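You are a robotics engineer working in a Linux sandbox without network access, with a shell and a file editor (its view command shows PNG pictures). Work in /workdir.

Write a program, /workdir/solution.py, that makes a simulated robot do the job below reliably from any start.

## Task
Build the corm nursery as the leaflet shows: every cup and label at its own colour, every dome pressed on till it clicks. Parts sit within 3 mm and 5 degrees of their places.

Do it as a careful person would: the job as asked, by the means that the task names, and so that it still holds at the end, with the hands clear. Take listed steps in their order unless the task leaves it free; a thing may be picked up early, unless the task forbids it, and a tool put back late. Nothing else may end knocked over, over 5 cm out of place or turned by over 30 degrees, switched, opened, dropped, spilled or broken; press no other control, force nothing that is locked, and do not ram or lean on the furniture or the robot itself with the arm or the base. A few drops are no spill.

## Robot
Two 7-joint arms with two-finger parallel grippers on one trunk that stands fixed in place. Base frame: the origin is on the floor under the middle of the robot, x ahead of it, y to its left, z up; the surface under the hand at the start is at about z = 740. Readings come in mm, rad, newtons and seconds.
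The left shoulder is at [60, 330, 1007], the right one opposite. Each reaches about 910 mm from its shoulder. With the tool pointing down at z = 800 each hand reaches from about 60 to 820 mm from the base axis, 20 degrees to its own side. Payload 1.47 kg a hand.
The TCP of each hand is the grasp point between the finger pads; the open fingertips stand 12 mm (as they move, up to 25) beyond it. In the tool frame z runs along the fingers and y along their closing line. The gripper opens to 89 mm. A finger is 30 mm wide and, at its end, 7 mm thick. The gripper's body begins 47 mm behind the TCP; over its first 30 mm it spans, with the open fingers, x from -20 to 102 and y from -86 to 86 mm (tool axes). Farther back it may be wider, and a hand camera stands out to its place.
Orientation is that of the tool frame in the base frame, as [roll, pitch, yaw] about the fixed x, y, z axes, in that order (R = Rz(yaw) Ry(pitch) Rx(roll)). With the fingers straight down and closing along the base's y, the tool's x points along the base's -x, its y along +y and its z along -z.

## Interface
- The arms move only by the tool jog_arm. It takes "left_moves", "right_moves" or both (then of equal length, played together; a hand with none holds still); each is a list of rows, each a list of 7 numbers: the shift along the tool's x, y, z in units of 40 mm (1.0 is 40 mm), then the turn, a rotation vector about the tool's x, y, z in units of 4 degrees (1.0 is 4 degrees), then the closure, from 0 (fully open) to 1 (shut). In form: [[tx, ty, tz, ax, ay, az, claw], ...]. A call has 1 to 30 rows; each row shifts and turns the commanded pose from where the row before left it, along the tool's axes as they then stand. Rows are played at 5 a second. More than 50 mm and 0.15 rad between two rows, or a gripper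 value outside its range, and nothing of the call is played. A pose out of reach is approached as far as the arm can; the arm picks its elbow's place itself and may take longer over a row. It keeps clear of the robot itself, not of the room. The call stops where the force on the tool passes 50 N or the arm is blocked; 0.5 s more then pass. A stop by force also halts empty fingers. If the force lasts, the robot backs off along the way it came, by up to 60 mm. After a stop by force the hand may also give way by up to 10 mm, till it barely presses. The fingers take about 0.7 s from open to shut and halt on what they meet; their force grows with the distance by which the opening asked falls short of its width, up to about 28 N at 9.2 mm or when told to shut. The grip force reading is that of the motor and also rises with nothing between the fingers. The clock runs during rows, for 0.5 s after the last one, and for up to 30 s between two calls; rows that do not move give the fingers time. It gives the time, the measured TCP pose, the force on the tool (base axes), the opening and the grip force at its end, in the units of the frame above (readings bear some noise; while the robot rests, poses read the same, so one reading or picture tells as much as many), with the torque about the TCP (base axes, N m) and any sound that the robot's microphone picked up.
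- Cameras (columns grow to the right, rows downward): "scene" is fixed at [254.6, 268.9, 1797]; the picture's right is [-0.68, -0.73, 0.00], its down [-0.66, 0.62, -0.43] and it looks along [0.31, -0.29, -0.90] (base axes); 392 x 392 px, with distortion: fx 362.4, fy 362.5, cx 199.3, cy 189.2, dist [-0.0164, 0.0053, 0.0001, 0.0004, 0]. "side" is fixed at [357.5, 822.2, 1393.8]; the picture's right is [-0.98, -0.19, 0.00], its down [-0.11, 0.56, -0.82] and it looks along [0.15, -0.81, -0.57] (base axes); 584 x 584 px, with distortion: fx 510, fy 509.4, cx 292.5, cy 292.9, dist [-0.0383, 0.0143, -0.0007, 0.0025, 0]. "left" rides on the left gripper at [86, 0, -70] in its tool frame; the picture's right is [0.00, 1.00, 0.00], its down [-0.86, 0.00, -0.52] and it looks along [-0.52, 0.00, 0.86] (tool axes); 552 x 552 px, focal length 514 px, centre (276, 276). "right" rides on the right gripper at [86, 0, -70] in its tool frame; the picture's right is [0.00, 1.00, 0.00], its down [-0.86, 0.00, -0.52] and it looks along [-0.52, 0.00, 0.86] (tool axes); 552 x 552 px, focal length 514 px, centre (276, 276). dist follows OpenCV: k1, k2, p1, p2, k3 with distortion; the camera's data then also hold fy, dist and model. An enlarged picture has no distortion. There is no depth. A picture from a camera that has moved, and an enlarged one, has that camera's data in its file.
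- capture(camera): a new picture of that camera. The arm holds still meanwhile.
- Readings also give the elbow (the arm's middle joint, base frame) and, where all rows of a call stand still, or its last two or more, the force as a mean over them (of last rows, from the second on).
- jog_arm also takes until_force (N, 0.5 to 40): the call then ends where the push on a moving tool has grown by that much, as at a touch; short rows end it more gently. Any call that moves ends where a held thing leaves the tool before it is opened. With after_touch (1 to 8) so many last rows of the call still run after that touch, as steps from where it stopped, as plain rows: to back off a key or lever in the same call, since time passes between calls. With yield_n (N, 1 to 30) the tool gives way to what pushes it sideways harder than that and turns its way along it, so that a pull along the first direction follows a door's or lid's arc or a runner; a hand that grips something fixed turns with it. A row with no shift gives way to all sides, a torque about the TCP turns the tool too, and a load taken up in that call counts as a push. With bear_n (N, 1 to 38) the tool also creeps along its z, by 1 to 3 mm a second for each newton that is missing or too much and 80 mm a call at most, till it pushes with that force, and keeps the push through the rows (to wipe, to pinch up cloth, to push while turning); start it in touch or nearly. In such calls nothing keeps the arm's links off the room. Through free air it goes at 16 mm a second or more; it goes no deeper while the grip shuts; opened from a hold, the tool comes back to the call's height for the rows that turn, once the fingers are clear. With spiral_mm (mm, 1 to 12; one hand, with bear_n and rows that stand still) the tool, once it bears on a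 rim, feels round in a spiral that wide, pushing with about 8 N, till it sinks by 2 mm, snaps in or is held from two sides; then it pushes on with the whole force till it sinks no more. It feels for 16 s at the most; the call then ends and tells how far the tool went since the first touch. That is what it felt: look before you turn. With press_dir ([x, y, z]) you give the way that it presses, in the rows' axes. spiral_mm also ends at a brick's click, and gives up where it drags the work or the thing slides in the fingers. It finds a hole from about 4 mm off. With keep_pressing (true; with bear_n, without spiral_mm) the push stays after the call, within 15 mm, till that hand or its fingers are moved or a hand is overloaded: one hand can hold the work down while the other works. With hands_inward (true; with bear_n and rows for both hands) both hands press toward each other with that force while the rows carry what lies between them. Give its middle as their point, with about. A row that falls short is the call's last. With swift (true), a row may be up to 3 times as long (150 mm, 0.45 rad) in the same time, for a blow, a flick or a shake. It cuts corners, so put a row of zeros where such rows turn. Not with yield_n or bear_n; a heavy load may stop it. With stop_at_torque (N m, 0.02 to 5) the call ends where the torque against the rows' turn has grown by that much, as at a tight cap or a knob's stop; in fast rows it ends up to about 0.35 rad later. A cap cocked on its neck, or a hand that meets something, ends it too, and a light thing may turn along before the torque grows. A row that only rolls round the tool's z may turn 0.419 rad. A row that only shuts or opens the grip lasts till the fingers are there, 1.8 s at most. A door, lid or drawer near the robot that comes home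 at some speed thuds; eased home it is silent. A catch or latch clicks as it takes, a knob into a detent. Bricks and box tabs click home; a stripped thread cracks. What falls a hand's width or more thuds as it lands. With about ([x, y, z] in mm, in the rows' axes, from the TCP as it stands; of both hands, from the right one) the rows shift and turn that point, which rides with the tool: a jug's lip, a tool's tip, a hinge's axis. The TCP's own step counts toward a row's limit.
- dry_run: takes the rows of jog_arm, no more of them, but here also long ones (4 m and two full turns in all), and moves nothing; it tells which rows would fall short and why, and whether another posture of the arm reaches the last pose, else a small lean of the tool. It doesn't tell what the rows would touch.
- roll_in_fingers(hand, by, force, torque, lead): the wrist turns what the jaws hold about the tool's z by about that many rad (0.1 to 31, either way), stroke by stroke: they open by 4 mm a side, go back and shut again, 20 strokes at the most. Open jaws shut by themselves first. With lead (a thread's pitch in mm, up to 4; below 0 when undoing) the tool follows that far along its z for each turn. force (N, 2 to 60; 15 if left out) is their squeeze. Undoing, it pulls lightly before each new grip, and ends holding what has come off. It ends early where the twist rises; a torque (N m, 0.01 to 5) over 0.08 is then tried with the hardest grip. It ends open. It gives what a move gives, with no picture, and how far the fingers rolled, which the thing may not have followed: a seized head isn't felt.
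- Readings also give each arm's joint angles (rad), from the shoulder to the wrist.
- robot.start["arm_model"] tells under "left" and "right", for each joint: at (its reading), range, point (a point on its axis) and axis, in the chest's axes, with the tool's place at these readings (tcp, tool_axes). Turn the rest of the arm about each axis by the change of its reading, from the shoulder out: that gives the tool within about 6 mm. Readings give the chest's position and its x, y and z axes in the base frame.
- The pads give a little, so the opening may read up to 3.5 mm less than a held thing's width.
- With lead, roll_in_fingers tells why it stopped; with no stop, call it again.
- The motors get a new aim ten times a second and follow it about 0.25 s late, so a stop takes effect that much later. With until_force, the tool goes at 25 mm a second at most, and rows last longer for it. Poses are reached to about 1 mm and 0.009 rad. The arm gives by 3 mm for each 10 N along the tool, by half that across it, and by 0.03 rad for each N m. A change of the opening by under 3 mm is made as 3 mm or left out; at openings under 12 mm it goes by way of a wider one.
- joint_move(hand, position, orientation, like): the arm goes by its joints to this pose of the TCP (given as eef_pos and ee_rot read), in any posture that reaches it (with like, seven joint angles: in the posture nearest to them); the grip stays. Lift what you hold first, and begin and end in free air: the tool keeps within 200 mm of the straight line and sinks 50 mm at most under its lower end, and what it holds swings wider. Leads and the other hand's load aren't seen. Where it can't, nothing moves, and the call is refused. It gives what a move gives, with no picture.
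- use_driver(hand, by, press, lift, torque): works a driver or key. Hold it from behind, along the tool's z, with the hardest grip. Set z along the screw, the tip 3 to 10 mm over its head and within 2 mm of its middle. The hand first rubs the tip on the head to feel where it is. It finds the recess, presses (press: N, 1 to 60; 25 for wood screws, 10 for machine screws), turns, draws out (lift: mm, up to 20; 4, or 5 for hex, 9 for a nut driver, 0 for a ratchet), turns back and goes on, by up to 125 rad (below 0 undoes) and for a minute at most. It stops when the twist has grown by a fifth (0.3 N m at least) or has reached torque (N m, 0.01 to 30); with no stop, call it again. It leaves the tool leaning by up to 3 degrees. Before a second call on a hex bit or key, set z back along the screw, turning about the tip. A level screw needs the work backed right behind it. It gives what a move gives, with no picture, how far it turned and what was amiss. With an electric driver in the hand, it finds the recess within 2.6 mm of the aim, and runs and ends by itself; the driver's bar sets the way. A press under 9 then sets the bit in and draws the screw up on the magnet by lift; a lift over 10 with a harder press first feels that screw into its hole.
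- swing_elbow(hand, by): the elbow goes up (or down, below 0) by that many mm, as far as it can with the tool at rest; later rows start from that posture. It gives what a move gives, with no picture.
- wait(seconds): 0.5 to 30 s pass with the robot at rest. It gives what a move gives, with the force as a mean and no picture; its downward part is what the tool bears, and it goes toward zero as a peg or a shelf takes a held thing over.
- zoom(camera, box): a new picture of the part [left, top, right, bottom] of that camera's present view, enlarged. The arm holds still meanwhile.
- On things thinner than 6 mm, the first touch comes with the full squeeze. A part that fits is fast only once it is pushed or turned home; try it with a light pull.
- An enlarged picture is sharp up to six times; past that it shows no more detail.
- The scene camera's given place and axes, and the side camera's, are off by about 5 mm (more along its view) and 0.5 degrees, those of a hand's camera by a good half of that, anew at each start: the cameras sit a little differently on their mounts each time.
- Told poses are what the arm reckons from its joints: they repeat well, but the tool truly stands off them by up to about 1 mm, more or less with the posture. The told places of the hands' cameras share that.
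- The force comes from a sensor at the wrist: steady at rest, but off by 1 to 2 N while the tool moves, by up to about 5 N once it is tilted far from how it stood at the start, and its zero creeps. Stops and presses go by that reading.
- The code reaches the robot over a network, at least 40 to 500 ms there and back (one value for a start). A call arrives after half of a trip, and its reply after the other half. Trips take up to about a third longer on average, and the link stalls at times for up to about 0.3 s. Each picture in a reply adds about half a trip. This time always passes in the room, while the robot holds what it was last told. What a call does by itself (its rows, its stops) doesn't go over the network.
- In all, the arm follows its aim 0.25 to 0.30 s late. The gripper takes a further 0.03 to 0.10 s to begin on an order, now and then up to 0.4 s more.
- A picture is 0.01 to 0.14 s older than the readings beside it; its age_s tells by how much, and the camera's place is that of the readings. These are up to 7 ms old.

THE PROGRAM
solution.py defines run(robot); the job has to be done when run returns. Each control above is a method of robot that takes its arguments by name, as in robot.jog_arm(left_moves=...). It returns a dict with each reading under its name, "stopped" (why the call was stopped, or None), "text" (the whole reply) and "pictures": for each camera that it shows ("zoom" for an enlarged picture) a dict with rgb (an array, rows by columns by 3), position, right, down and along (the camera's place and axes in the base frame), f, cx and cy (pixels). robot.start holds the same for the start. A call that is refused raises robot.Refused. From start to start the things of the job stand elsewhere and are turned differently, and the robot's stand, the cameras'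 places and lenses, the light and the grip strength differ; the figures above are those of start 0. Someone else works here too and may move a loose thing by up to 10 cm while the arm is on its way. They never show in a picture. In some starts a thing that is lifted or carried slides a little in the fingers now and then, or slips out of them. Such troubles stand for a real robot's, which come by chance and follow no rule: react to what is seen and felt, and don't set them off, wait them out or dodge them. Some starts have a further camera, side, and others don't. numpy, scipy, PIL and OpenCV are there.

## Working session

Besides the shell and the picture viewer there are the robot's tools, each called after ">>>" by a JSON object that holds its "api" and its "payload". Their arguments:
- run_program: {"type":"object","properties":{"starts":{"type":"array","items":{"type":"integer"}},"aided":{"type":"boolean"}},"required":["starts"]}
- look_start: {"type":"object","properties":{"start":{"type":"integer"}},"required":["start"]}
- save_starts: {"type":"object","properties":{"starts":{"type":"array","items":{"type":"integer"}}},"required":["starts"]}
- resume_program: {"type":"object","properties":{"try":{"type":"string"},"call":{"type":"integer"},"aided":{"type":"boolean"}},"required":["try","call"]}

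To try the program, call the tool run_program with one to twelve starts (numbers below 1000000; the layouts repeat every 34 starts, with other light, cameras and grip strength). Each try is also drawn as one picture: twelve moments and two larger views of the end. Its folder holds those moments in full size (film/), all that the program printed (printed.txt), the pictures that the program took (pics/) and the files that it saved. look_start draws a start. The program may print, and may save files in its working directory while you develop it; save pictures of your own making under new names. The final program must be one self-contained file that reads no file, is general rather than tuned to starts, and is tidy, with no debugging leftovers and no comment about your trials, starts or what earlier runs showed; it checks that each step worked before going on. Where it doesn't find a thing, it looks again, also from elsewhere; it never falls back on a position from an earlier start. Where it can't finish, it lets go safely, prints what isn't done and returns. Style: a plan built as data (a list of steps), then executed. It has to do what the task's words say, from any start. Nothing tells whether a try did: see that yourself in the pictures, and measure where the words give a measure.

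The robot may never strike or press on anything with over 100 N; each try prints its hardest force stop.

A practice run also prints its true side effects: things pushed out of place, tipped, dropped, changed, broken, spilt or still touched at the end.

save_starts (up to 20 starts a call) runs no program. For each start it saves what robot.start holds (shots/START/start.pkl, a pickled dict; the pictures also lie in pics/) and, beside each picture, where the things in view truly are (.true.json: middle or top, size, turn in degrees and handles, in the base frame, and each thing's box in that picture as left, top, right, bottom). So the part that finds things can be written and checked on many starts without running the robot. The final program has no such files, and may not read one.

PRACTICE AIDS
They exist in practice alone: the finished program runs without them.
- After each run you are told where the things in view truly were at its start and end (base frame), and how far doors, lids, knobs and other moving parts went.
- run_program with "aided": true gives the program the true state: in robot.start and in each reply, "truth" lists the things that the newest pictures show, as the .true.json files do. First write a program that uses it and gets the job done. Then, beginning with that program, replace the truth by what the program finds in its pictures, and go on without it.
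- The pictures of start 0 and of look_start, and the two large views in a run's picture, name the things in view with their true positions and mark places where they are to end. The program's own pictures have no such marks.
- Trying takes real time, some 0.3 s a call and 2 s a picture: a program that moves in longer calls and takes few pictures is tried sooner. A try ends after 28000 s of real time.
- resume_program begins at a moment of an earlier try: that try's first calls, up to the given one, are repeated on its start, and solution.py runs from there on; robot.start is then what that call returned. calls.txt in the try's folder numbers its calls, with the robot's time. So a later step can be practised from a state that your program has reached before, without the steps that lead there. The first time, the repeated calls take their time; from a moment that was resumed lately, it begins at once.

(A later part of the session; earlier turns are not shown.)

>>> {"api": "run_program", "payload": {"starts": [73,74,75,76,79,80,81,82]}}

```text
start 73: the program ran to its end; ended at 845 s after 440 calls; force stops 0; side effects: none; picture: runs/032_start73/film.png
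truly, at the start (base frame, mm): nursery base middle [594.0, -54.0, 750.0], turned -87.0 degrees; deck leg middle [413.0, -208.0, 760.0], turned -1.0 degrees; deck leg middle [844.0, -280.0, 760.0], turned 142.0 degrees; deck leg middle [354.0, -370.0, 760.0], turned -160.0 degrees; deck leg middle [438.0, -153.0, 760.0], turned 15.0 degrees; cup deck middle [767.0, -52.0, 754.0], turned -90.0 degrees; white corm cup middle [394.0, -5.0, 776.0], turned -110.0 degrees; white corm cup middle [622.0, 256.0, 776.0], turned 101.0 degrees; white corm cup middle [795.0, 152.0, 776.0], turned -143.0 degrees; white name label middle [579.0, 344.0, 787.0], turned -83.0 degrees; purple corm cup middle [436.0, 218.0, 776.0], turned 81.0 degrees; purple corm cup middle [643.0, 163.0, 776.0], turned -18.0 degrees; purple corm cup middle [775.0, 269.0, 776.0], turned -62.0 degrees; purple name label middle [639.0, 351.0, 787.0], turned -83.0 degrees; clear dome middle [579.0, -334.0, 767.0], turned 36.0 degrees; clear dome middle [665.0, -268.0, 767.0], turned 79.0 degrees
truly, at the end (base frame, mm): nursery base middle [594.0, -55.0, 750.0], turned -87.0 degrees; deck leg middle [642.0, 68.0, 766.0], turned 20.0 degrees; deck leg middle [655.0, -173.0, 766.0], turned 94.0 degrees; deck leg middle [547.0, -179.0, 766.0], turned -138.0 degrees; deck leg middle [534.0, 63.0, 766.0], turned 36.0 degrees; cup deck middle [595.0, -55.0, 791.0], turned -87.0 degrees; white corm cup middle [561.0, -76.0, 789.0], turned -79.0 degrees; white corm cup middle [557.0, -6.0, 789.0], turned 36.0 degrees; white corm cup middle [564.0, -147.0, 789.0], turned -165.0 degrees; white name label middle [562.0, 47.0, 820.0], turned -87.0 degrees; purple corm cup middle [633.0, -73.0, 789.0], turned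 -8.0 degrees; purple corm cup middle [628.0, -2.0, 789.0], turned 31.0 degrees; purple corm cup middle [636.0, -143.0, 789.0], turned -123.0 degrees; purple name label middle [617.0, 50.0, 820.0], turned -87.0 degrees; clear dome middle [561.0, -76.0, 822.0], turned 28.0 degrees; clear dome middle [564.0, -147.0, 822.0], turned 84.0 degrees
The nursery is built.

start 74: the program ran to its end; ended at 1260 s after 525 calls; force stops 0; side effects: none; picture: runs/032_start74/film.png
truly, at the start (base frame, mm): nursery base middle [603.0, 106.0, 750.0], turned -90.0 degrees; deck leg middle [643.0, -277.0, 760.0], turned -26.0 degrees; deck leg middle [581.0, -279.0, 760.0], turned 155.0 degrees; deck leg middle [500.0, -202.0, 760.0], turned -60.0 degrees; deck leg middle [357.0, -261.0, 760.0], turned -129.0 degrees; cup deck middle [772.0, 100.0, 754.0], turned -90.0 degrees; white corm cup middle [450.0, 259.0, 776.0], turned -172.0 degrees; white corm cup middle [629.0, 396.0, 776.0], turned -134.0 degrees; white corm cup middle [748.0, 283.0, 776.0], turned 166.0 degrees; white name label middle [603.0, 490.0, 787.0], turned -104.0 degrees; purple corm cup middle [462.0, 337.0, 776.0], turned -15.0 degrees; purple corm cup middle [631.0, 307.0, 776.0], turned -140.0 degrees; purple corm cup middle [802.0, 387.0, 776.0], turned -122.0 degrees; purple name label middle [661.0, 475.0, 787.0], turned -104.0 degrees; clear dome middle [426.0, 68.0, 767.0], turned -25.0 degrees; clear dome middle [638.0, -88.0, 767.0], turned 92.0 degrees
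truly, at the end (base frame, mm): nursery base middle [603.0, 106.0, 750.0], turned -90.0 degrees; deck leg middle [657.0, -15.0, 766.0], turned 3.0 degrees; deck leg middle [549.0, 227.0, 766.0], turned -166.0 degrees; deck leg middle [549.0, -15.0, 766.0], turned -41.0 degrees; deck leg middle [657.0, 227.0, 766.0], turned -79.0 degrees; cup deck middle [604.0, 106.0, 791.0], turned -90.0 degrees; white corm cup middle [568.0, 15.0, 789.0], turned -146.0 degrees; white corm cup middle [568.0, 156.0, 789.0], turned 146.0 degrees; white corm cup middle [568.0, 86.0, 789.0], turned -143.0 degrees; white name label middle [576.0, 209.0, 820.0], turned 90.0 degrees; purple corm cup middle [640.0, 85.0, 789.0], turned -61.0 degrees; purple corm cup middle [639.0, 156.0, 789.0], turned -78.0 degrees; purple corm cup middle [640.0, 16.0, 789.0], turned -160.0 degrees; purple name label middle [632.0, 209.0, 820.0], turned 90.0 degrees; clear dome middle [568.0, 156.0, 822.0], turned -25.0 degrees; clear dome middle [568.0, 15.0, 822.0], turned 92.0 degrees
dome on white cup 3: the fingers didn't close on the dome
The nursery is built.

start 75: the program ran to its end; ended at 847 s after 441 calls; force stops 0; side effects: none; picture: runs/032_start75/film.png
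truly, at the start (base frame, mm): nursery base middle [602.0, 3.0, 750.0], turned -89.0 degrees; deck leg middle [813.0, -294.0, 760.0], turned 173.0 degrees; deck leg middle [601.0, -308.0, 760.0], turned -33.0 degrees; deck leg middle [344.0, -168.0, 760.0], turned 158.0 degrees; deck leg middle [745.0, -214.0, 760.0], turned 98.0 degrees; cup deck middle [772.0, 0.0, 754.0], turned -90.0 degrees; white corm cup middle [456.0, 108.0, 776.0], turned 78.0 degrees; white corm cup middle [501.0, 198.0, 776.0], turned 65.0 degrees; white corm cup middle [756.0, 204.0, 776.0], turned -29.0 degrees; white name label middle [596.0, 417.0, 787.0], turned -83.0 degrees; purple corm cup middle [529.0, 338.0, 776.0], turned -59.0 degrees; purple corm cup middle [667.0, 199.0, 776.0], turned -127.0 degrees; purple corm cup middle [704.0, 324.0, 776.0], turned -84.0 degrees; purple name label middle [656.0, 424.0, 787.0], turned -83.0 degrees; clear dome middle [445.0, -157.0, 767.0], turned -19.0 degrees; clear dome middle [578.0, -218.0, 767.0], turned -54.0 degrees
truly, at the end (base frame, mm): nursery base middle [602.0, 2.0, 750.0], turned -89.0 degrees; deck leg middle [659.0, -117.0, 766.0], turned 174.0 degrees; deck leg middle [654.0, 125.0, 766.0], turned 17.0 degrees; deck leg middle [546.0, 122.0, 766.0], turned -162.0 degrees; deck leg middle [551.0, -120.0, 766.0], turned 89.0 degrees; cup deck middle [603.0, 2.0, 791.0], turned -89.0 degrees; white corm cup middle [568.0, -18.0, 789.0], turned 116.0 degrees; white corm cup middle [570.0, -89.0, 789.0], turned 117.0 degrees; white corm cup middle [566.0, 51.0, 789.0], turned -74.0 degrees; white name label middle [573.0, 105.0, 820.0], turned -89.0 degrees; purple corm cup middle [642.0, -87.0, 789.0], turned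 -69.0 degrees; purple corm cup middle [639.0, -18.0, 789.0], turned -169.0 degrees; purple corm cup middle [639.0, 53.0, 789.0], turned -32.0 degrees; purple name label middle [629.0, 106.0, 820.0], turned -89.0 degrees; clear dome middle [639.0, -18.0, 822.0], turned -21.0 degrees; clear dome middle [570.0, -89.0, 822.0], turned -52.0 degrees
The nursery is built.

start 76: the program ran to its end; ended at 2232 s after 1039 calls; force stops 0; side effects: none; picture: runs/032_start76/film.png
truly, at the start (base frame, mm): nursery base middle [550.0, 0.0, 750.0], turned -90.0 degrees; deck leg middle [781.0, -272.0, 760.0], turned -143.0 degrees; deck leg middle [502.0, -379.0, 760.0], turned -155.0 degrees; deck leg middle [645.0, -291.0, 760.0], turned -162.0 degrees; deck leg middle [752.0, -370.0, 760.0], turned -45.0 degrees; cup deck middle [722.0, 0.0, 754.0], turned -90.0 degrees; white corm cup middle [351.0, 107.0, 776.0], turned -98.0 degrees; white corm cup middle [528.0, 312.0, 776.0], turned 146.0 degrees; white corm cup middle [692.0, 184.0, 776.0], turned 174.0 degrees; white name label middle [427.0, 394.0, 787.0], turned -53.0 degrees; purple corm cup middle [395.0, 230.0, 776.0], turned -104.0 degrees; purple corm cup middle [593.0, 215.0, 776.0], turned 142.0 degrees; purple corm cup middle [703.0, 321.0, 776.0], turned -86.0 degrees; purple name label middle [475.0, 430.0, 787.0], turned -53.0 degrees; clear dome middle [356.0, -111.0, 767.0], turned -178.0 degrees; clear dome middle [646.0, -209.0, 767.0], turned 106.0 degrees
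truly, at the end (base frame, mm): nursery base middle [551.0, 0.0, 750.0], turned -90.0 degrees; deck leg middle [497.0, -121.0, 766.0], turned -154.0 degrees; deck leg middle [497.0, 121.0, 766.0], turned 155.0 degrees; deck leg middle [605.0, 121.0, 766.0], turned -142.0 degrees; deck leg middle [605.0, -121.0, 766.0], turned -95.0 degrees; cup deck middle [551.0, 1.0, 791.0], turned -90.0 degrees; white corm cup middle [515.0, -89.0, 789.0], turned -77.0 degrees; white corm cup middle [515.0, -20.0, 789.0], turned -165.0 degrees; white corm cup middle [515.0, 50.0, 789.0], turned -163.0 degrees; white name label middle [522.0, 104.0, 820.0], turned -89.0 degrees; purple corm cup middle [588.0, -89.0, 789.0], turned -143.0 degrees; purple corm cup middle [588.0, -19.0, 789.0], turned 104.0 degrees; purple corm cup middle [577.0, 58.0, 802.0], turned -30.0 degrees; purple name label middle [476.0, 429.0, 787.0], turned -54.0 degrees; clear dome middle [588.0, -89.0, 822.0], turned 171.0 degrees; clear dome middle [515.0, -89.0, 822.0], turned 106.0 degrees
deck on the legs: the deck isn't where it was
purple label in its socket: the label doesn't go home
purple cup 1 in its ring: no hand gets both to a cup and to its seat
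purple cup 1 in its ring: no hand gets both to a cup and to its seat
purple cup 1 in its ring: a cup wasn't found
purple cup 1 in its ring: no hand gets both to a cup and to its seat
purple cup 1 in its ring: no hand gets both to a cup and to its seat
purple cup 1 in its ring: no hand gets both to a cup and to its seat
purple cup 1 in its ring: no hand gets both to a cup and to its seat
purple cup 1 in its ring: a cup wasn't found
Not done: purple cup 1 in its ring; dome on purple cup 1; purple label in its socket; look over the finished nursery

start 79: the program ran to its end; ended at 1103 s after 513 calls; force stops 0; side effects: none; picture: runs/032_start79/film.png
truly, at the start (base frame, mm): nursery base middle [433.0, -64.0, 750.0], turned 178.0 degrees; deck leg middle [629.0, -297.0, 760.0], turned 19.0 degrees; deck leg middle [644.0, -212.0, 760.0], turned -102.0 degrees; deck leg middle [401.0, -279.0, 760.0], turned -75.0 degrees; deck leg middle [738.0, -370.0, 760.0], turned -65.0 degrees; cup deck middle [722.0, 0.0, 754.0], turned -90.0 degrees; white corm cup middle [482.0, 158.0, 776.0], turned 4.0 degrees; white corm cup middle [595.0, 343.0, 776.0], turned 173.0 degrees; white corm cup middle [682.0, 250.0, 776.0], turned 109.0 degrees; white name label middle [487.0, 416.0, 787.0], turned -84.0 degrees; purple corm cup middle [387.0, 229.0, 776.0], turned 169.0 degrees; purple corm cup middle [561.0, 205.0, 776.0], turned -60.0 degrees; purple corm cup middle [832.0, 333.0, 776.0], turned 43.0 degrees; purple name label middle [547.0, 423.0, 787.0], turned -84.0 degrees; clear dome middle [472.0, -239.0, 767.0], turned -105.0 degrees; clear dome middle [583.0, -197.0, 767.0], turned 75.0 degrees
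truly, at the end (base frame, mm): nursery base middle [434.0, -64.0, 750.0], turned 178.0 degrees; deck leg middle [553.0, -123.0, 766.0], turned 17.0 degrees; deck leg middle [557.0, -15.0, 766.0], turned -94.0 degrees; deck leg middle [311.0, -114.0, 766.0], turned -57.0 degrees; deck leg middle [315.0, -5.0, 766.0], turned -98.0 degrees; cup deck middle [435.0, -65.0, 791.0], turned 178.0 degrees; white corm cup middle [347.0, -25.0, 789.0], turned -8.0 degrees; white corm cup middle [487.0, -31.0, 789.0], turned -170.0 degrees; white corm cup middle [417.0, -28.0, 789.0], turned 86.0 degrees; white name label middle [538.0, -41.0, 820.0], turned -2.0 degrees; purple corm cup middle [414.0, -100.0, 789.0], turned -174.0 degrees; purple corm cup middle [484.0, -103.0, 789.0], turned -102.0 degrees; purple corm cup middle [344.0, -97.0, 789.0], turned 80.0 degrees; purple name label middle [537.0, -97.0, 820.0], turned 178.0 degrees; clear dome middle [347.0, -25.0, 822.0], turned -98.0 degrees; clear dome middle [414.0, -100.0, 822.0], turned 73.0 degrees
dome on white cup 2: the fingers didn't close on the dome
The nursery is built.

start 80: the program ran to its end; ended at 991 s after 484 calls; force stops 0; side effects: none; picture: runs/032_start80/film.png
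truly, at the start (base frame, mm): nursery base middle [556.0, -16.0, 750.0], turned -90.0 degrees; deck leg middle [562.0, -326.0, 760.0], turned -24.0 degrees; deck leg middle [429.0, -147.0, 760.0], turned -64.0 degrees; deck leg middle [590.0, -385.0, 760.0], turned -178.0 degrees; deck leg middle [846.0, -347.0, 760.0], turned 72.0 degrees; cup deck middle [722.0, 0.0, 754.0], turned -90.0 degrees; white corm cup middle [386.0, 145.0, 776.0], turned 173.0 degrees; white corm cup middle [643.0, 303.0, 776.0], turned 137.0 degrees; white corm cup middle [746.0, 208.0, 776.0], turned -96.0 degrees; white name label middle [471.0, 414.0, 787.0], turned -122.0 degrees; purple corm cup middle [407.0, 216.0, 776.0], turned -173.0 degrees; purple corm cup middle [516.0, 238.0, 776.0], turned -107.0 degrees; purple corm cup middle [786.0, 305.0, 776.0], turned -144.0 degrees; purple name label middle [522.0, 383.0, 787.0], turned -122.0 degrees; clear dome middle [376.0, -210.0, 767.0], turned 73.0 degrees; clear dome middle [645.0, -224.0, 767.0], turned 4.0 degrees
truly, at the end (base frame, mm): nursery base middle [555.0, -19.0, 750.0], turned -89.0 degrees; deck leg middle [500.0, 102.0, 766.0], turned -55.0 degrees; deck leg middle [503.0, -140.0, 766.0], turned -63.0 degrees; deck leg middle [608.0, 103.0, 766.0], turned 144.0 degrees; deck leg middle [611.0, -139.0, 766.0], turned 43.0 degrees; cup deck middle [556.0, -19.0, 791.0], turned -89.0 degrees; white corm cup middle [521.0, -40.0, 789.0], turned -142.0 degrees; white corm cup middle [520.0, 30.0, 789.0], turned 57.0 degrees; white corm cup middle [521.0, -110.0, 789.0], turned -31.0 degrees; white name label middle [527.0, 83.0, 820.0], turned 90.0 degrees; purple corm cup middle [593.0, -39.0, 789.0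], turned 150.0 degrees; purple corm cup middle [593.0, 32.0, 789.0], turned -56.0 degrees; purple corm cup middle [594.0, -109.0, 789.0], turned 170.0 degrees; purple name label middle [583.0, 84.0, 820.0], turned 91.0 degrees; clear dome middle [594.0, -109.0, 822.0], turned 74.0 degrees; clear dome middle [593.0, 32.0, 822.0], turned 35.0 degrees
leg 2 on its peg: the leg doesn't show in its seat
The nursery is built.

start 81: the program ran to its end; ended at 2136 s after 952 calls; force stops 0; side effects: none; picture: runs/032_start81/film.png
truly, at the start (base frame, mm): nursery base middle [537.0, -111.0, 750.0], turned -92.0 degrees; deck leg middle [741.0, -493.0, 760.0], turned -121.0 degrees; deck leg middle [359.0, -392.0, 760.0], turned 143.0 degrees; deck leg middle [674.0, -503.0, 760.0], turned -163.0 degrees; deck leg middle [739.0, -266.0, 760.0], turned -112.0 degrees; cup deck middle [722.0, -100.0, 754.0], turned -90.0 degrees; white corm cup middle [361.0, 69.0, 776.0], turned 164.0 degrees; white corm cup middle [549.0, 155.0, 776.0], turned 2.0 degrees; white corm cup middle [638.0, 82.0, 776.0], turned 170.0 degrees; white name label middle [551.0, 293.0, 787.0], turned -82.0 degrees; purple corm cup middle [457.0, 238.0, 776.0], turned -58.0 degrees; purple corm cup middle [489.0, 82.0, 776.0], turned 75.0 degrees; purple corm cup middle [709.0, 213.0, 776.0], turned -166.0 degrees; purple name label middle [610.0, 302.0, 787.0], turned -82.0 degrees; clear dome middle [528.0, -298.0, 767.0], turned 88.0 degrees; clear dome middle [613.0, -315.0, 767.0], turned 81.0 degrees
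truly, at the end (base frame, mm): nursery base middle [537.0, -111.0, 750.0], turned -92.0 degrees; deck leg middle [478.0, -230.0, 766.0], turned -125.0 degrees; deck leg middle [586.0, -235.0, 766.0], turned 161.0 degrees; deck leg middle [596.0, 7.0, 766.0], turned 156.0 degrees; deck leg middle [488.0, 12.0, 766.0], turned -74.0 degrees; cup deck middle [537.0, -112.0, 791.0], turned -93.0 degrees; white corm cup middle [498.0, -200.0, 789.0], turned -35.0 degrees; white corm cup middle [499.0, -131.0, 789.0], turned 76.0 degrees; white corm cup middle [495.0, -52.0, 802.0], turned 119.0 degrees; white name label middle [551.0, 293.0, 787.0], turned -82.0 degrees; purple corm cup middle [572.0, -133.0, 789.0], turned -109.0 degrees; purple corm cup middle [575.0, -64.0, 789.0], turned 120.0 degrees; purple corm cup middle [569.0, -204.0, 789.0], turned 121.0 degrees; purple name label middle [610.0, 302.0, 787.0], turned -82.0 degrees; clear dome middle [528.0, -298.0, 767.0], turned 88.0 degrees; clear dome middle [498.0, -200.0, 822.0], turned -168.0 degrees
purple cup 1 in its ring: the cup isn't where it was
dome on white cup 3: the dome doesn't show in its seat
white cup 1 in its ring: no hand gets both to a cup and to its seat
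white cup 1 in its ring: no hand gets both to a cup and to its seat
white cup 1 in its ring: a cup wasn't found
white cup 1 in its ring: no hand gets both to a cup and to its seat
white cup 1 in its ring: no hand gets both to a cup and to its seat
white cup 1 in its ring: no hand gets both to a cup and to its seat
white cup 1 in its ring: no hand gets both to a cup and to its seat
white cup 1 in its ring: no hand gets both to a cup and to its seat
Not done: white cup 1 in its ring; dome on white cup 1; dome on purple cup 1; dome on purple cup 2; dome on purple cup 3; white label in its socket; purple label in its socket; look over the finished nursery

start 82: the program ran to its end; ended at 2536 s after 1080 calls; force stops 0; side effects: none; picture: runs/032_start82/film.png
truly, at the start (base frame, mm): nursery base middle [469.0, 44.0, 750.0], turned -152.0 degrees; deck leg middle [777.0, -216.0, 760.0], turned 17.0 degrees; deck leg middle [516.0, -215.0, 760.0], turned 67.0 degrees; deck leg middle [425.0, -344.0, 760.0], turned 20.0 degrees; deck leg middle [790.0, -152.0, 760.0], turned -134.0 degrees; cup deck middle [721.0, 62.0, 754.0], turned -87.0 degrees; white corm cup middle [489.0, 226.0, 776.0], turned 17.0 degrees; white corm cup middle [607.0, 340.0, 776.0], turned 108.0 degrees; white corm cup middle [685.0, 263.0, 776.0], turned 169.0 degrees; white name label middle [491.0, 462.0, 787.0], turned -96.0 degrees; purple corm cup middle [392.0, 328.0, 776.0], turned 170.0 degrees; purple corm cup middle [581.0, 238.0, 776.0], turned -156.0 degrees; purple corm cup middle [727.0, 371.0, 776.0], turned 83.0 degrees; purple name label middle [551.0, 456.0, 787.0], turned -96.0 degrees; clear dome middle [499.0, -153.0, 767.0], turned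 76.0 degrees; clear dome middle [600.0, -145.0, 767.0], turned -59.0 degrees
truly, at the end (base frame, mm): nursery base middle [468.0, 44.0, 750.0], turned -153.0 degrees; deck leg middle [386.0, -60.0, 766.0], turned 15.0 degrees; deck leg middle [551.0, 147.0, 766.0], turned 128.0 degrees; deck leg middle [601.0, 52.0, 766.0], turned 57.0 degrees; deck leg middle [336.0, 36.0, 766.0], turned -123.0 degrees; cup deck middle [468.0, 44.0, 791.0], turned -152.0 degrees; white corm cup middle [372.0, 34.0, 789.0], turned 103.0 degrees; white corm cup middle [496.0, 99.0, 789.0], turned 132.0 degrees; white corm cup middle [435.0, 66.0, 789.0], turned 172.0 degrees; white name label middle [523.0, 220.0, 741.0], turned -146.0 degrees; purple corm cup middle [406.0, -29.0, 789.0], turned 58.0 degrees; purple corm cup middle [456.0, 7.0, 802.0], turned 80.0 degrees; purple corm cup middle [529.0, 36.0, 789.0], turned 62.0 degrees; purple name label middle [551.0, 456.0, 787.0], turned -96.0 degrees; clear dome middle [529.0, 36.0, 822.0], turned 86.0 degrees; clear dome middle [412.0, 165.0, 764.0], turned 94.0 degrees
white label in its socket: the left arm was stopped: stopped in row 16 (left hand): the held thing left the tool; the commanded pose is now the measured one
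white label in its socket: a cup wasn't found
purple cup 2 in its ring: a cup wasn't found
purple cup 2 in its ring: no hand gets both to a cup and to its seat
purple cup 2 in its ring: a cup wasn't found
purple cup 2 in its ring: a cup wasn't found
purple cup 2 in its ring: no hand gets both to a cup and to its seat
purple cup 2 in its ring: no hand gets both to a cup and to its seat
purple cup 2 in its ring: a cup wasn't found
purple cup 2 in its ring: a cup wasn't found
Not done: purple cup 2 in its ring; dome on white cup 1; dome on white cup 3; dome on purple cup 2; white label in its socket; purple label in its socket; look over the finished nursery
```

```bash
cd /workdir; for s in 73 74 75 76 79 80 81 82; do echo == $s; grep -n "pop\|thud\|steadies\|^!!" runs/032_start$s/dbg.txt | cut -c1-210 | head -8; done
```

```text
== 73
283:   steadies [('left', '(592.9 82.2 800.8 yaw -17.4 lean 59.9)', '[-0.3 0.9 0.5 1.6 0.7 1.1 -0.7]')]
431:   steadies [('left', '(592.9 82.2 800.8 yaw -17.4 lean 59.9)', '[-0.3 0.9 0.5 1.6 0.7 1.1 -0.7]'), ('right', '(608.0 -194.5 800.5 yaw 22.7 lean 60.2)', '[-0.3 1.0 0.4 1.4 0.6 1.4 -0.7]')]
== 74
283:   steadies [('right', '(604.2 -31.0 800.3 yaw 0.3 lean 50.4)', '[-0.1 0.7 0.5 1.8 1.0 0.7 -0.5]')]
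313:   steadies [('left', '(608.9 244.9 800.7 yaw -19.8 lean 59.8)', '[-0.2 0.9 0.1 1.4 0.8 1.5 -0.8]'), ('right', '(604.2 -31.0 800.3 yaw 0.3 lean 50.4)', '[-0.1 0.7 0.5 1.8 1.0 0.7 -0.5]')]
346:!! pick: the fingers didn't close on the dome
382:   steadies [('left', '(607.7 244.8 800.8 yaw -19.7 lean 60.1)', '[-0.7 1.1 0.7 1.4 0.3 1.3 -0.6]')]
488:   steadies [('left', '(607.7 244.8 800.8 yaw -19.7 lean 60.1)', '[-0.7 1.1 0.7 1.4 0.3 1.3 -0.6]'), ('right', '(613.1 -27.1 801.7 yaw 40.2 lean 49.9)', '[-0.0 1.2 0.5 1.0 0.3 1.5 -0.5]')]
== 75
282:   steadies [('left', '(608.3 144.3 797.5 yaw -19.1 lean 60.3)', '[-0.4 1.0 0.5 1.5 0.6 1.2 -0.6]')]
433:   steadies [('left', '(608.3 144.3 797.5 yaw -19.1 lean 60.3)', '[-0.4 1.0 0.5 1.5 0.6 1.2 -0.6]'), ('right', '(615.9 -131.6 801.4 yaw 41.5 lean 49.8)', '[-0.2 1.1 0.5 1.0 0.3 1.6 -0.6]')]
== 76
132:!! pick: the deck isn't where it was
323:   steadies [('left', '(558.0 141.2 800.3 yaw -19.9 lean 60.1)', '[-0.4 0.8 0.5 1.7 0.7 1.2 -0.8]')]
469:   steadies [('left', '(558.0 141.2 800.3 yaw -19.9 lean 60.1)', '[-0.4 0.8 0.5 1.7 0.7 1.2 -0.8]'), ('right', '(557.6 -140.7 800.2 yaw 19.8 lean 60.0)', '[-0.3 0.8 0.4 1.7 0.8 1.2 -0.8]')]
530:!! put: the label doesn't go home
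697:!! search: a cup wasn't found
939:!! search: a cup wasn't found
== 79
280:   steadies [('left', '(565.0 -62.1 801.9 yaw -52.1 lean 40.1)', '[0.2 1.1 0.5 1.0 0.2 1.4 -0.5]')]
313:!! pick: the fingers didn't close on the dome
350:   steadies [('left', '(565.8 -63.5 801.9 yaw -52.4 lean 40.4)', '[0.2 1.2 0.6 0.9 0.1 1.4 -0.5]')]
475:   steadies [('left', '(565.8 -63.5 801.9 yaw -52.4 lean 40.4)', '[0.2 1.2 0.6 0.9 0.1 1.4 -0.5]'), ('right', '(522.4 -136.8 802.2 yaw -22.6 lean 40.0)', '[0.2 0.3 0.0 2.3 1.5 0.5 -0.7]')]
506:   steadies [('right', '(538.3 -139.5 799.9 yaw 38.0 lean 60.1)', '[-0.2 0.9 0.3 1.5 0.6 1.5 -0.8]')]
== 80
307:   steadies [('left', '(559.5 120.7 801.6 yaw -19.5 lean 60.1)', '[-0.3 0.8 0.4 1.7 0.8 1.2 -0.8]')]
454:   steadies [('left', '(559.5 120.7 801.6 yaw -19.5 lean 60.1)', '[-0.3 0.8 0.4 1.7 0.8 1.2 -0.8]'), ('right', '(569.6 -156.5 799.7 yaw 40.4 lean 59.9)', '[-0.2 1.0 0.4 1.3 0.5 1.6 -0.8]')]
== 81
218:!! pick: the cup isn't where it was
313:   steadies [('left', '(550.8 30.1 798.1 yaw -22.5 lean 60.2)', '[-0.3 0.9 0.6 1.7 0.7 1.0 -0.7]')]
556:!! search: a cup wasn't found
== 82
281:   steadies [('left', '(591.5 114.8 797.7 yaw -42.0 lean 60.2)', '[-0.0 1.1 0.2 1.0 0.6 1.7 -0.8]')]
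326:    t615 3r  (436.8 67.5 862.9 yaw 8.0 lean 0.3) off [ 1.5  1.8 12.7] F [-0.6, 0.2, 0.6] op 33.6 ['heard: pop'][0.6 0.4 0.2 1.9 -0.1 0.9 0.7]
397:    t717 4r  (467.9 2.1 898.0 yaw 7.0 lean 0.8) off [-0.2  0.   0.1] F [-0.7, -0.4, 0.4] op 33.6 ['heard: pop'][0.4 0.3 0.3 1.9 -0.1 1.0 0.6]
419:    t750 10r bear21 (403.6 -28.7 863.9 yaw 7.3 lean 8.3) off [1.4 1.3 4.6] F [-6.6, -6.0, 22.0] op 16.0 ['heard: snap, pop'][0.4 0.0 0.4 2.4 -0.2 0.6 0.7]
428:   steadies [('left', '(591.5 114.8 797.7 yaw -42.0 lean 60.2)', '[-0.0 1.1 0.2 1.0 0.6 1.7 -0.8]'), ('right', '(358.0 -18.6 804.4 yaw -2.6 lean 30.0)', '[0.6 0.1 0.2 2.6 1.3 0.4 -0.4]')]
438:    t783 23r  (517.3 194.7 951.3 yaw 41.8 lean 0.1) off [-8.8 89.1  4.5] F [-0.3, -0.3, -0.2] op 0.0 ['heard: thud', 'stopped in row 16 (left hand): the held thing left the tool; the commanded pose is now t
439:!! put: the left arm was stopped: stopped in row 16 (left hand): the held thing left the tool; the commanded pose is now the measured one
514:!! search: a cup wasn't found
```

```bash
cd /workdir; F() { sed 's/ q\[.*//; s/stopped in row/row/' | cut -c1-175; }; sed -n '279,284p;309,332p;385,426p' runs/032_start82/dbg.txt | F
```

```text
    t545 10r unti3.0 (590.4 114.3 803.9 yaw -42.0 lean 60.1) off [0.3 0.5 0. ] F [-0.8, -2.1, -0.3] op 0.0 
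    t548 10r bear4.0 keepTrue (591.5 114.8 797.7 yaw -42.0 lean 60.2) off [ 1.4  1.  -6.2] F [-1.0, -0.8, 5.4] op 0.0 
   steadies [('left', '(591.5 114.8 797.7 yaw -42.0 lean 60.2)', '[-0.0 1.1 0.2 1.0 0.6 1.7 -0.8]')]
choose_way ['dome on white cup 1']
  right cost -0.0 (709.2 -204.9 740.0 yaw 0.0 lean 0.0) pick (709.2 -204.9 809.0 yaw 0.0 lean 0.0) direct
pick 
  look 56 right (626.7 -248.3 852.4 yaw 0.1 lean 0.1)
    fit v56 dome (626.8 -247.5 740.0 yaw -0.0 lean 0.0) d [ 0.  -0.2  0. ] r [-0. -0. -0.] m 0.86
    t591 3r  (626.7 -248.3 852.7 yaw 0.1 lean 0.1) off [-0.1 -0.8 -0.7] F [-0.6, 0.0, 0.8] op 33.6 
    t594 9r unti5.0 (626.5 -247.4 809.0 yaw 0.1 lean 0.1) off [-0.3  0.4  0.3] F [-0.5, 0.1, 0.8] op 33.6 
    t595 3r  (626.5 -247.4 809.1 yaw 0.1 lean 0.1) off [-0.3  0.4  0.4] F [-0.6, -0.1, 1.0] op 16.0 
put 
  look 57 right (413.2 62.3 908.5 yaw 8.1 lean 0.2)
    fit v57 dome (413.5 62.6 839.0 yaw 8.0 lean 0.7) d [-0.3 -0.2  0.4] r [ 0.   0.5 -0. ] m 0.65
    fit v57 dome (413.3 62.5 838.1 yaw 8.0 lean 1.5) d [ 0.3 -0.1 -0.7] r [ 0.  -0.1  0. ] m 0.66
    fit v57 deck (469.3 43.4 777.0 yaw -152.1 lean 0.0) d [ 0.   0.2 -0. ] r [ 0.  -0.   0.1] m 0.91
    fit v57 cup (435.5 65.6 753.0 yaw 0.0 lean 0.0) d [ 0.8 -0.2 -0. ] r [0. 0. 0.] m 0.84
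    t602 3r  (436.8 65.4 908.3 yaw 8.0 lean 0.6) off [ 0.7 -0.1  0. ] F [-0.8, 0.1, 0.4] op 16.0 
    t604 7r unti5.0 (436.4 65.7 877.6 yaw 8.0 lean 0.6) off [0.  0.2 0.1] F [-0.4, 0.2, 0.6] op 16.0 
    t606 3r  (436.4 65.7 877.7 yaw 8.0 lean 0.6) off [0.5 0.3 0.2] F [-0.4, 0.2, 0.7] op 16.0 
    t608 11r unti4.0 (435.3 65.7 864.2 yaw 8.0 lean 0.6) off [-0.8  0.2  7.6] F [-0.4, 0.2, 1.4] op 16.0 ['touch']
    t611 10r bear10 (435.9 66.2 863.8 yaw 8.0 lean 0.3) off [ 0.6  0.5 -0.4] F [-2.3, -2.1, 10.6] op 16.0 
    t614 10r bear21 (436.3 66.7 863.0 yaw 8.0 lean 0.3) off [1.  1.  5.8] F [-6.2, -6.7, 20.7] op 16.0 ['heard: snap'][0.6 0.4 0.2 1.9 -0.1 0.9 0.7]
    t615 3r  (436.8 67.5 862.9 yaw 8.0 lean 0.3) off [ 1.5  1.8 12.7] F [-0.6, 0.2, 0.6] op 33.6 ['heard: pop'][0.6 0.4 0.2 1.9 -0.1 0.9 0.7]
  look 58 right (435.4 65.7 908.4 yaw 8.0 lean 0.6)
    fit v58 dome (435.0 66.0 795.2 yaw -152.1 lean 0.1) d [0.8 0.1 1.2] r [-0.   0.1 -0. ] m 0.68
choose_way ['dome on white cup 3']
  right cost 0.2 (599.1 -145.5 740.0 yaw 0.0 lean 0.0) pick (599.1 -145.5 809.0 yaw 0.0 lean 0.0) direct
pick 
  look 59 right (599.7 -145.6 853.9 yaw 0.3 lean 0.2)
  look 66 right (445.8 -0.9 919.1 yaw 7.0 lean 0.1)
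    fit v66 dome (446.4 -0.4 849.9 yaw 7.0 lean 0.5) d [ 0.  -0.5  0.4] r [ 0.3  0.5 -0. ] m 0.63
    fit v66 dome (445.9 -0.5 848.0 yaw 7.0 lean 1.9) d [ 0.2 -0.5 -0.6] r [ 0.4 -0.7 -0. ] m 0.66
    fit v66 deck (468.7 43.1 777.0 yaw -152.7 lean 0.0) d [0.3 0.2 0. ] r [-0.   0.   0.1] m 0.89
    fit v66 cup (468.3 1.9 753.0 yaw 0.0 lean 0.0) d [ 0.8  0.  -0. ] r [-0.  0.  0.] m 0.71
    t702 3r  (468.2 1.8 918.4 yaw 7.0 lean 0.6) off [ 0.1  0.  -0.5] F [-0.7, -0.3, 0.3] op 16.0 
    t705 9r unti5.0 (468.0 1.3 876.8 yaw 7.0 lean 0.6) off [-0.2 -0.5 -0.2] F [-0.8, -0.3, 0.4] op 16.0 
    t706 3r  (468.1 1.5 877.2 yaw 7.0 lean 0.6) off [-0.1 -0.6 -0. ] F [-0.7, -0.3, 0.6] op 16.0 
    t709 11r unti4.0 (468.1 2.1 863.9 yaw 7.0 lean 0.6) off [-0.1  0.3  7.7] F [-0.8, -0.4, 1.1] op 16.0 ['touch']
    t711 10r bear10 (468.5 2.4 863.6 yaw 7.0 lean 0.4) off [ 0.4  0.3 -0.3] F [-3.2, -1.2, 9.0] op 16.0 
    t714 10r bear21 (468.9 2.9 862.8 yaw 7.0 lean 0.3) off [0.8 0.8 4.8] F [-7.1, -5.8, 20.4] op 16.0 ['heard: snap'][0.4 0.3 0.3 2.0 -0.1 0.9 0.6]
    t716 3r  (469.5 3.5 862.9 yaw 7.0 lean 0.3) off [ 1.4  1.4 12.7] F [-0.6, -0.3, 0.4] op 33.6 
    t717 4r  (467.9 2.1 898.0 yaw 7.0 lean 0.8) off [-0.2  0.   0.1] F [-0.7, -0.4, 0.4] op 33.6 ['heard: pop'][0.4 0.3 0.3 1.9 -0.1 1.0 0.6]
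  look 67 right (468.1 1.9 908.7 yaw 7.0 lean 0.6)
    fit v67 dome (466.6 0.1 794.1 yaw -152.7 lean 3.7) d [0.1 0.2 0.1] r [3.5 1.3 0. ] m 0.50
choose_way ['dome on purple cup 3']
  right cost 0.7 (798.6 -323.7 740.0 yaw -0.0 lean 0.0) pick (796.4 -323.7 810.8 yaw 0.0 lean 8.0) direct
pick 
  look 68 right (796.3 -323.8 854.7 yaw 0.2 lean 7.8)
    fit v68 dome (799.6 -323.5 740.0 yaw 0.0 lean 0.0) d [-0.1  0.2 -0. ] r [-0. -0.  0.] m 0.78
    t726 3r  (797.4 -324.3 854.8 yaw -0.4 lean 7.8) off [ 0.  -0.8 -0.6] F [-0.6, -0.3, 0.2] op 34.6 
    t729 9r unti5.0 (796.6 -323.9 810.3 yaw -0.3 lean 7.7) off [-0.8 -0.1 -0.3] F [-0.4, -0.4, 0.4] op 34.6 
    t730 3r  (796.6 -323.9 810.5 yaw -0.3 lean 7.8) off [-0.8 -0.1 -0.1] F [-0.4, -0.5, 0.5] op 16.0 
put 
  look 69 right (380.3 -33.6 919.8 yaw 7.3 lean 7.8)
    fit v69 dome (383.2 -33.3 849.0 yaw 7.6 lean 0.5) d [-0.1 -0.1  0.3] r [-0.1  0.4 -0. ] m 0.76
    fit v69 dome (382.9 -33.4 847.4 yaw 7.6 lean 1.3) d [ 0.2 -0.  -0.3] r [-0.1 -0.  -0. ] m 0.75
    fit v69 deck (466.9 43.8 777.0 yaw -152.5 lean 0.0) d [-0.1  0.2 -0. ] r [ 0.  -0.   0.1] m 0.72
    fit v69 cup (404.4 -29.8 753.0 yaw 0.0 lean 0.0) d [ 0.7 -0.1 -0. ] r [0. 0. 0.] m 0.57
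    t738 3r  (401.9 -30.6 920.1 yaw 7.2 lean 7.6) off [-0.1 -0.3 -0.2] F [-0.8, -0.2, 0.2] op 16.0 
    t741 9r unti5.0 (401.8 -30.1 877.8 yaw 7.3 lean 7.6) off [-0.1  0.3 -0.9] F [-0.4, -0.4, 0.5] op 16.0 
    t742 3r  (401.8 -30.0 878.2 yaw 7.2 lean 7.6) off [-0.3  0.5 -0.6] F [-0.5, -0.6, 0.2] op 16.0 
    t744 11r unti4.0 (402.2 -30.0 865.2 yaw 7.2 lean 7.6) off [0.2 0.3 7.6] F [-0.9, -0.2, 1.0] op 16.0 ['touch']
    t747 10r bear10 (402.6 -29.1 865.1 yaw 7.3 lean 7.8) off [ 0.4  0.9 -0.1] F [-3.5, -2.0, 9.4] op 16.0 
    t750 10r bear21 (403.6 -28.7 863.9 yaw 7.3 lean 8.3) off [1.4 1.3 4.6] F [-6.6, -6.0, 22.0] op 16.0 ['heard: snap, pop'][0.4 0.0 0.4 2.4 -0.2 0.6 0.7]
    t752 3r  (404.1 -28.5 863.6 yaw 7.4 lean 8.3) off [ 1.9  1.5 13.3] F [-0.8, -0.4, 0.3] op 33.6 
  look 70 right (401.9 -29.9 911.5 yaw 7.4 lean 7.3)
    fit v70 dome (406.3 -28.9 794.0 yaw -152.5 lean 0.3) d [ 0.5  0.2 -0. ] r [ 0.1 -0.3  0. ] m 0.78
choose_way ['white label in its socket']
  left cost 15.6 (491.2 460.8 748.0 yaw 84.3 lean 0.0) pick (491.2 460.8 830.5 yaw 84.3 lean 0.0) direct
steady 
    t761 10r unti3.0 (357.3 -18.8 810.9 yaw -2.5 lean 29.9) off [-0.3  0.4  0.5] F [-0.8, -1.2, 0.2] op 0.0 
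```

```bash
cd /workdir; F() { sed 's/ q\[.*//; s/stopped in row/row/' | cut -c1-175; }; sed -n '311,313p;362,392p' runs/032_start81/dbg.txt | F; echo; sed -n '440,505p' runs/032_start76/dbg.txt | F
```

```text
    t622 10r unti3.0 (550.6 29.7 804.0 yaw -22.4 lean 60.0) off [ 0.4  0.6 -0.1] F [2.0, 1.4, -1.5] op 0.0 
    t625 10r bear4.0 keepTrue (550.8 30.1 798.1 yaw -22.5 lean 60.2) off [ 0.6  1.  -6. ] F [0.1, 3.1, 5.0] op 0.0 
   steadies [('left', '(550.8 30.1 798.1 yaw -22.5 lean 60.2)', '[-0.3 0.9 0.6 1.7 0.7 1.0 -0.7]')]
    fit v71 dome (501.4 -130.6 793.9 yaw -92.7 lean 0.2) d [-0.   0.1 -0.1] r [-0.2 -0.   0. ] m 0.73
choose_way ['dome on white cup 3']
  right cost -0.0 (611.8 -314.6 740.0 yaw 0.0 lean 0.0) pick (611.8 -314.6 809.0 yaw 0.0 lean 0.0) direct
pick 
  look 72 right (611.9 -314.8 852.9 yaw -0.2 lean 0.3)
    fit v72 dome (612.4 -315.4 740.0 yaw 0.0 lean 0.0) d [0.  0.3 0. ] r [-0.  0.  0.] m 0.74
    t706 3r  (613.1 -315.8 853.4 yaw 0.1 lean 0.3) off [ 0.7 -0.4 -0.2] F [-0.1, 0.3, 0.4] op 33.9 
    t708 9r unti5.0 (612.6 -315.8 808.3 yaw 0.1 lean 0.3) off [-0.1 -0.2 -0.6] F [0.0, 0.4, 0.0] op 33.9 
    t710 3r  (612.6 -315.9 808.6 yaw 0.1 lean 0.3) off [-0.1 -0.3 -0.3] F [0.0, 0.0, 1.2] op 16.0 
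put 
  look 73 right (475.6 -199.8 907.2 yaw -2.7 lean 0.2)
    fit v73 dome (475.4 -200.9 838.7 yaw -2.7 lean 1.0) d [ 0.1  0.8 -0.1] r [-0.7  0.3  0. ] m 0.62
    fit v73 dome (474.2 -200.5 835.0 yaw -2.7 lean 2.5) d [ 0.6  0.5 -0.4] r [-0.4 -0.2  0. ] m 0.45
    fit v73 deck (538.0 -112.6 777.0 yaw -92.7 lean 0.0) d [ 0.2 -0.1  0. ] r [-0.   0.  -0.3] m 0.98
    fit v73 cup (498.9 -200.8 753.0 yaw 0.0 lean 0.0) d [ 1.1 -0.  -0. ] r [-0.  0.  0.] m 0.78
    t715 3r  (499.5 -201.5 907.7 yaw -2.5 lean 1.3) off [ 0.2 -0.5  0.2] F [-0.1, 0.3, 0.1] op 16.0 
    t717 7r unti5.0 (498.8 -201.2 876.7 yaw -2.5 lean 1.3) off [-0.6  0.   0.1] F [-0.2, 0.3, 0.1] op 16.0 
    t719 3r  (499.3 -200.7 876.6 yaw -2.6 lean 1.0) off [-0.3  0.2  0.1] F [-0.1, 0.6, 0.1] op 16.0 
    t721 11r unti4.0 (499.4 -200.2 863.3 yaw -2.6 lean 1.0) off [-0.1  0.6  7.7] F [0.1, 0.2, 0.6] op 16.0 ['touch']
    t724 10r bear10 (500.3 -200.2 862.9 yaw -2.6 lean 0.9) off [ 0.9  0.  -0.4] F [-3.1, -1.0, 10.9] op 16.0 
    t726 10r bear21 (500.5 -200.2 862.2 yaw -2.6 lean 0.8) off [1.1 0.  6.1] F [-8.2, -2.4, 20.8] op 15.7 ['heard: snap'][0.1 0.1 0.1 2.2 -0.0 0.8 0.3]
    t728 3r  (500.7 -200.1 861.8 yaw -2.6 lean 0.7) off [ 1.3  0.1 12.5] F [0.0, 0.4, 0.4] op 33.6 
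  look 74 right (498.7 -200.1 908.6 yaw -2.6 lean 0.7)
    fit v74 dome (500.3 -199.6 793.8 yaw -92.7 lean 1.0) d [ 0.5 -0.3 -0.2] r [ 0.5 -0.9  0. ] m 0.25
    DOES NOT HOLD
empty_hands 
scan 
    t738 3r  (520.6 -619.7 1109.7 yaw -19.9 lean 0.1) off [ 0.6  0.3 -0.3] F [0.1, 0.2, 0.6] op 88.8 
    t748 3r  (415.0 329.4 1154.0 yaw -0.1 lean 20.8) off [ 0.1 -0.4  0.1] F [-0.4, -0.5, -0.4] op 88.8 
  look 76 left (681.6 330.3 1145.0 yaw 0.1 lean 29.9)
    t754 3r  (681.7 330.3 1145.2 yaw 0.1 lean 29.9) off [ 0.7  0.2 -0.6] F [0.2, -0.4, -0.8] op 88.8 

    fit v84 dome (587.6 -21.3 794.1 yaw -90.3 lean 0.1) d [ 0.  -0.1  0.1] r [-0.1 -0.  -0. ] m 0.85
choose_way ['dome on purple cup 3']
  right cost 0.5 (355.4 -110.9 740.0 yaw 0.0 lean 0.0) pick (355.4 -110.9 809.0 yaw 10.0 lean 0.0) direct
pick 
  look 85 right (355.0 -110.6 853.4 yaw 9.7 lean 0.3)
    fit v85 dome (355.9 -110.7 740.0 yaw -0.0 lean 0.0) d [-0.   0.2  0. ] r [ 0. -0. -0.] m 0.78
    t848 3r  (356.1 -111.0 853.8 yaw 10.0 lean 0.2) off [ 0.2 -0.3  0. ] F [-0.3, 0.0, -0.2] op 33.6 
    t850 9r unti5.0 (355.9 -110.8 808.9 yaw 10.0 lean 0.1) off [-0.1  0.  -0.1] F [-0.2, 0.0, -0.1] op 33.6 
    t852 3r  (355.9 -110.8 809.1 yaw 10.0 lean 0.2) off [-0.1  0.   0.1] F [-0.2, 0.1, -0.1] op 16.1 
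put 
  look 86 right (563.8 -92.0 932.1 yaw -0.1 lean 0.2)
    fit v86 dome (563.7 -91.5 863.0 yaw -10.1 lean 0.4) d [ 0.  -0.3  0. ] r [0.3 0.2 0. ] m 0.74
    fit v86 dome (563.9 -91.5 863.8 yaw -10.1 lean 0.6) d [ 0.4 -0.3  0.2] r [ 0.1  0.9 -0. ] m 0.74
    fit v86 deck (551.8 -1.6 777.0 yaw -90.1 lean 0.0) d [ 0.2 -0.1  0. ] r [-0.   0.   0.3] m 0.91
    fit v86 cup (586.9 -92.4 753.0 yaw 0.0 lean 0.0) d [-0.8 -0.7  0. ] r [ 0. -0.  0.] m 0.75
    t858 3r  (586.5 -92.5 931.9 yaw -0.1 lean 0.3) off [-0.6 -0.1 -0.8] F [-0.2, -0.3, -0.3] op 15.6 
    t861 12r unti5.0 (586.6 -92.6 877.2 yaw -0.1 lean 0.3) off [-0.3 -0.2  0.4] F [0.0, -0.1, -0.3] op 15.6 
    t862 3r  (586.7 -92.5 877.5 yaw -0.1 lean 0.3) off [-0.7 -0.3  0.4] F [-0.1, -0.1, -0.3] op 15.6 
    t865 11r unti4.0 (587.5 -92.3 864.0 yaw -0.1 lean 0.3) off [0.4 0.  7.7] F [0.1, 0.1, 0.7] op 15.6 ['touch']
    t867 10r bear10 (588.5 -91.3 863.6 yaw -0.1 lean 0.5) off [ 1.   1.  -0.4] F [-2.0, -0.5, 9.8] op 15.6 
    t870 10r bear21 (589.3 -90.6 862.4 yaw -0.1 lean 0.7) off [1.8 1.7 4.9] F [-7.3, -3.0, 21.7] op 15.6 ['heard: snap'][0.3 0.5 0.2 1.7 -0.1 0.9 0.5]
    t872 3r  (589.8 -90.6 862.1 yaw -0.1 lean 0.7) off [ 2.3  1.7 13.2] F [0.0, 0.1, -0.2] op 33.6 
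  look 87 right (586.8 -92.5 907.0 yaw -0.1 lean 0.1)
    fit v87 dome (588.5 -91.0 794.1 yaw -90.1 lean 0.1) d [0.3 0.2 0.1] r [ 0.1  0.  -0. ] m 0.76
choose_way ['white label in its socket']
  left cost 16.0 (427.5 393.5 748.0 yaw 126.4 lean 0.0) pick (427.5 393.5 830.5 yaw -53.6 lean 0.0) direct
steady 
    t884 10r unti3.0 (557.5 -141.4 803.7 yaw 19.8 lean 59.9) off [-0.2 -0.2 -0.4] F [0.0, 0.1, -0.3] op 0.0 
    t886 10r bear4.0 keepTrue (557.6 -140.7 800.2 yaw 19.8 lean 60.0) off [-0.1  0.5 -3.9] F [-1.5, -0.8, 4.6] op 0.0 
   steadies [('left', '(558.0 141.2 800.3 yaw -19.9 lean 60.1)', '[-0.4 0.8 0.5 1.7 0.7 1.2 -0.8]'), ('right', '(557.6 -140.7 800.2 yaw 19.8 lean 60.0)', '[-0.3 0.8 0.4 1.7 0.
choose_way ['white label in its socket']
  left cost 16.0 (427.5 393.5 748.0 yaw 126.4 lean 0.0) pick (427.5 393.5 830.5 yaw -53.6 lean 0.0) direct
pick 
  look 88 left (426.7 393.1 875.5 yaw -53.6 lean 0.2)
    fit v88 label (428.0 394.4 748.0 yaw 126.8 lean 0.0) d [-0.1  0.3 -0. ] r [ 0.  -0.   0.4] m 0.85
    t894 3r  (427.4 394.7 875.3 yaw -53.1 lean 0.1) off [-0.6  0.3 -0.2] F [0.4, 0.4, 0.1] op 21.1 
    t897 10r unti5.0 (427.6 394.1 830.3 yaw -53.1 lean 0.2) off [-0.2 -0.4 -0.1] F [0.5, 0.6, 0.2] op 21.1 
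    t898 3r  (427.5 394.1 830.4 yaw -53.1 lean 0.1) off [-0.3 -0.4 -0. ] F [0.4, 0.6, 0.2] op 2.9 
put 
  look 89 left (524.5 123.2 897.2 yaw -90.2 lean 0.1)
    fit v89 label (524.6 122.7 815.3 yaw 89.7 lean 0.2) d [ 0.2 -0.2 -0.4] r [-0.1  0.1 -0. ] m 0.97
    fit v89 label (524.6 122.7 815.3 yaw 89.7 lean 0.2) d [ 0.2 -0.2 -0.4] r [-0.1  0.1 -0. ] m 0.97
    fit v89 deck (552.9 0.6 777.0 yaw -89.6 lean 0.0) d [ 0.  0. -0.] r [-0. -0. -0.] m 0.61
    t905 3r  (524.3 102.9 896.8 yaw -89.4 lean 0.4) off [-0.  -0.7 -0.6] F [0.5, 0.5, 0.0] op 2.9 
    t906 2r unti5.0 (524.4 103.9 889.9 yaw -89.4 lean 0.4) off [ 0.1  0.6 -0.8] F [0.4, 0.3, 0.0] op 2.9 
    t907 3r  (524.4 103.6 890.1 yaw -89.4 lean 0.4) off [ 0.1  0.2 -0.8] F [0.6, 0.2, 0.3] op 2.9 
    t909 18r unti4.0 (524.0 103.6 882.0 yaw -89.4 lean 0.4) off [-0.3  0.1 26.4] F [0.4, 0.5, 0.1] op 2.9 ['touch']
    t912 10r bear6 (524.6 103.3 863.3 yaw -89.4 lean 0.3) off [  0.6  -0.3 -18.7] F [-1.3, 1.1, 6.2] op 2.9 
    t914 3r  (524.5 103.5 863.4 yaw -89.4 lean 0.2) off [ 0.5 -0.1  3.9] F [0.5, 0.5, 0.2] op 16.8 
  look 90 left (524.5 103.7 908.7 yaw -89.4 lean 0.1)
    fit v90 label (524.2 104.1 780.9 yaw -89.6 lean 0.3) d [ 0.1  0.2 -0.1] r [ 0.3 -0.  -0. ] m 0.96
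choose_way ['purple label in its socket']
  left cost 0.9 (475.4 430.1 748.0 yaw 127.1 lean 0.0) pick (475.4 430.1 830.5 yaw -52.9 lean 0.0) direct
pick 
  look 91 left (475.9 430.0 874.4 yaw -52.9 lean 0.2)
    fit v91 label (475.3 430.1 748.0 yaw 126.8 lean 0.0) d [-0.1  0.1 -0. ] r [ 0.  -0.   0.2] m 0.98
    t923 3r  (475.7 430.1 874.4 yaw -53.2 lean 0.3) off [ 0.4 -0.  -0.7] F [0.5, 0.3, 0.3] op 21.1 
    t926 9r unti5.0 (475.0 430.4 829.2 yaw -53.2 lean 0.2) off [-0.4  0.3 -1. ] F [0.5, 0.4, 0.2] op 21.1 
    t927 3r  (475.2 430.5 829.5 yaw -53.2 lean 0.2) off [-0.2  0.4 -0.7] F [0.3, 0.4, 0.1] op 2.9 
put 
  look 92 left (579.4 126.3 897.0 yaw -89.6 lean 0.1)
    fit v92 label (579.5 126.8 816.6 yaw 90.4 lean 0.7) d [-0.4 -0.2  0.1] r [-0.  -0.4 -0. ] m 0.98
    fit v92 label (579.5 126.8 816.6 yaw 90.4 lean 0.7) d [-0.4 -0.2  0.1] r [-0.  -0.4 -0. ] m 0.98
    fit v92 deck (553.1 0.8 777.0 yaw -89.5 lean 0.0) d [ 0.2  0.2 -0. ] r [-0.  -0.   0.1] m 0.75
    t934 3r  (579.4 104.5 897.1 yaw -89.7 lean 0.4) off [ 0.  -0.1 -0.2] F [0.4, 0.4, 0.0] op 2.9 
    t935 2r unti5.0 (579.3 104.9 888.9 yaw -89.7 lean 0.5) off [-0.1  0.4 -0.4] F [0.5, 0.3, 0.3] op 2.9 
```

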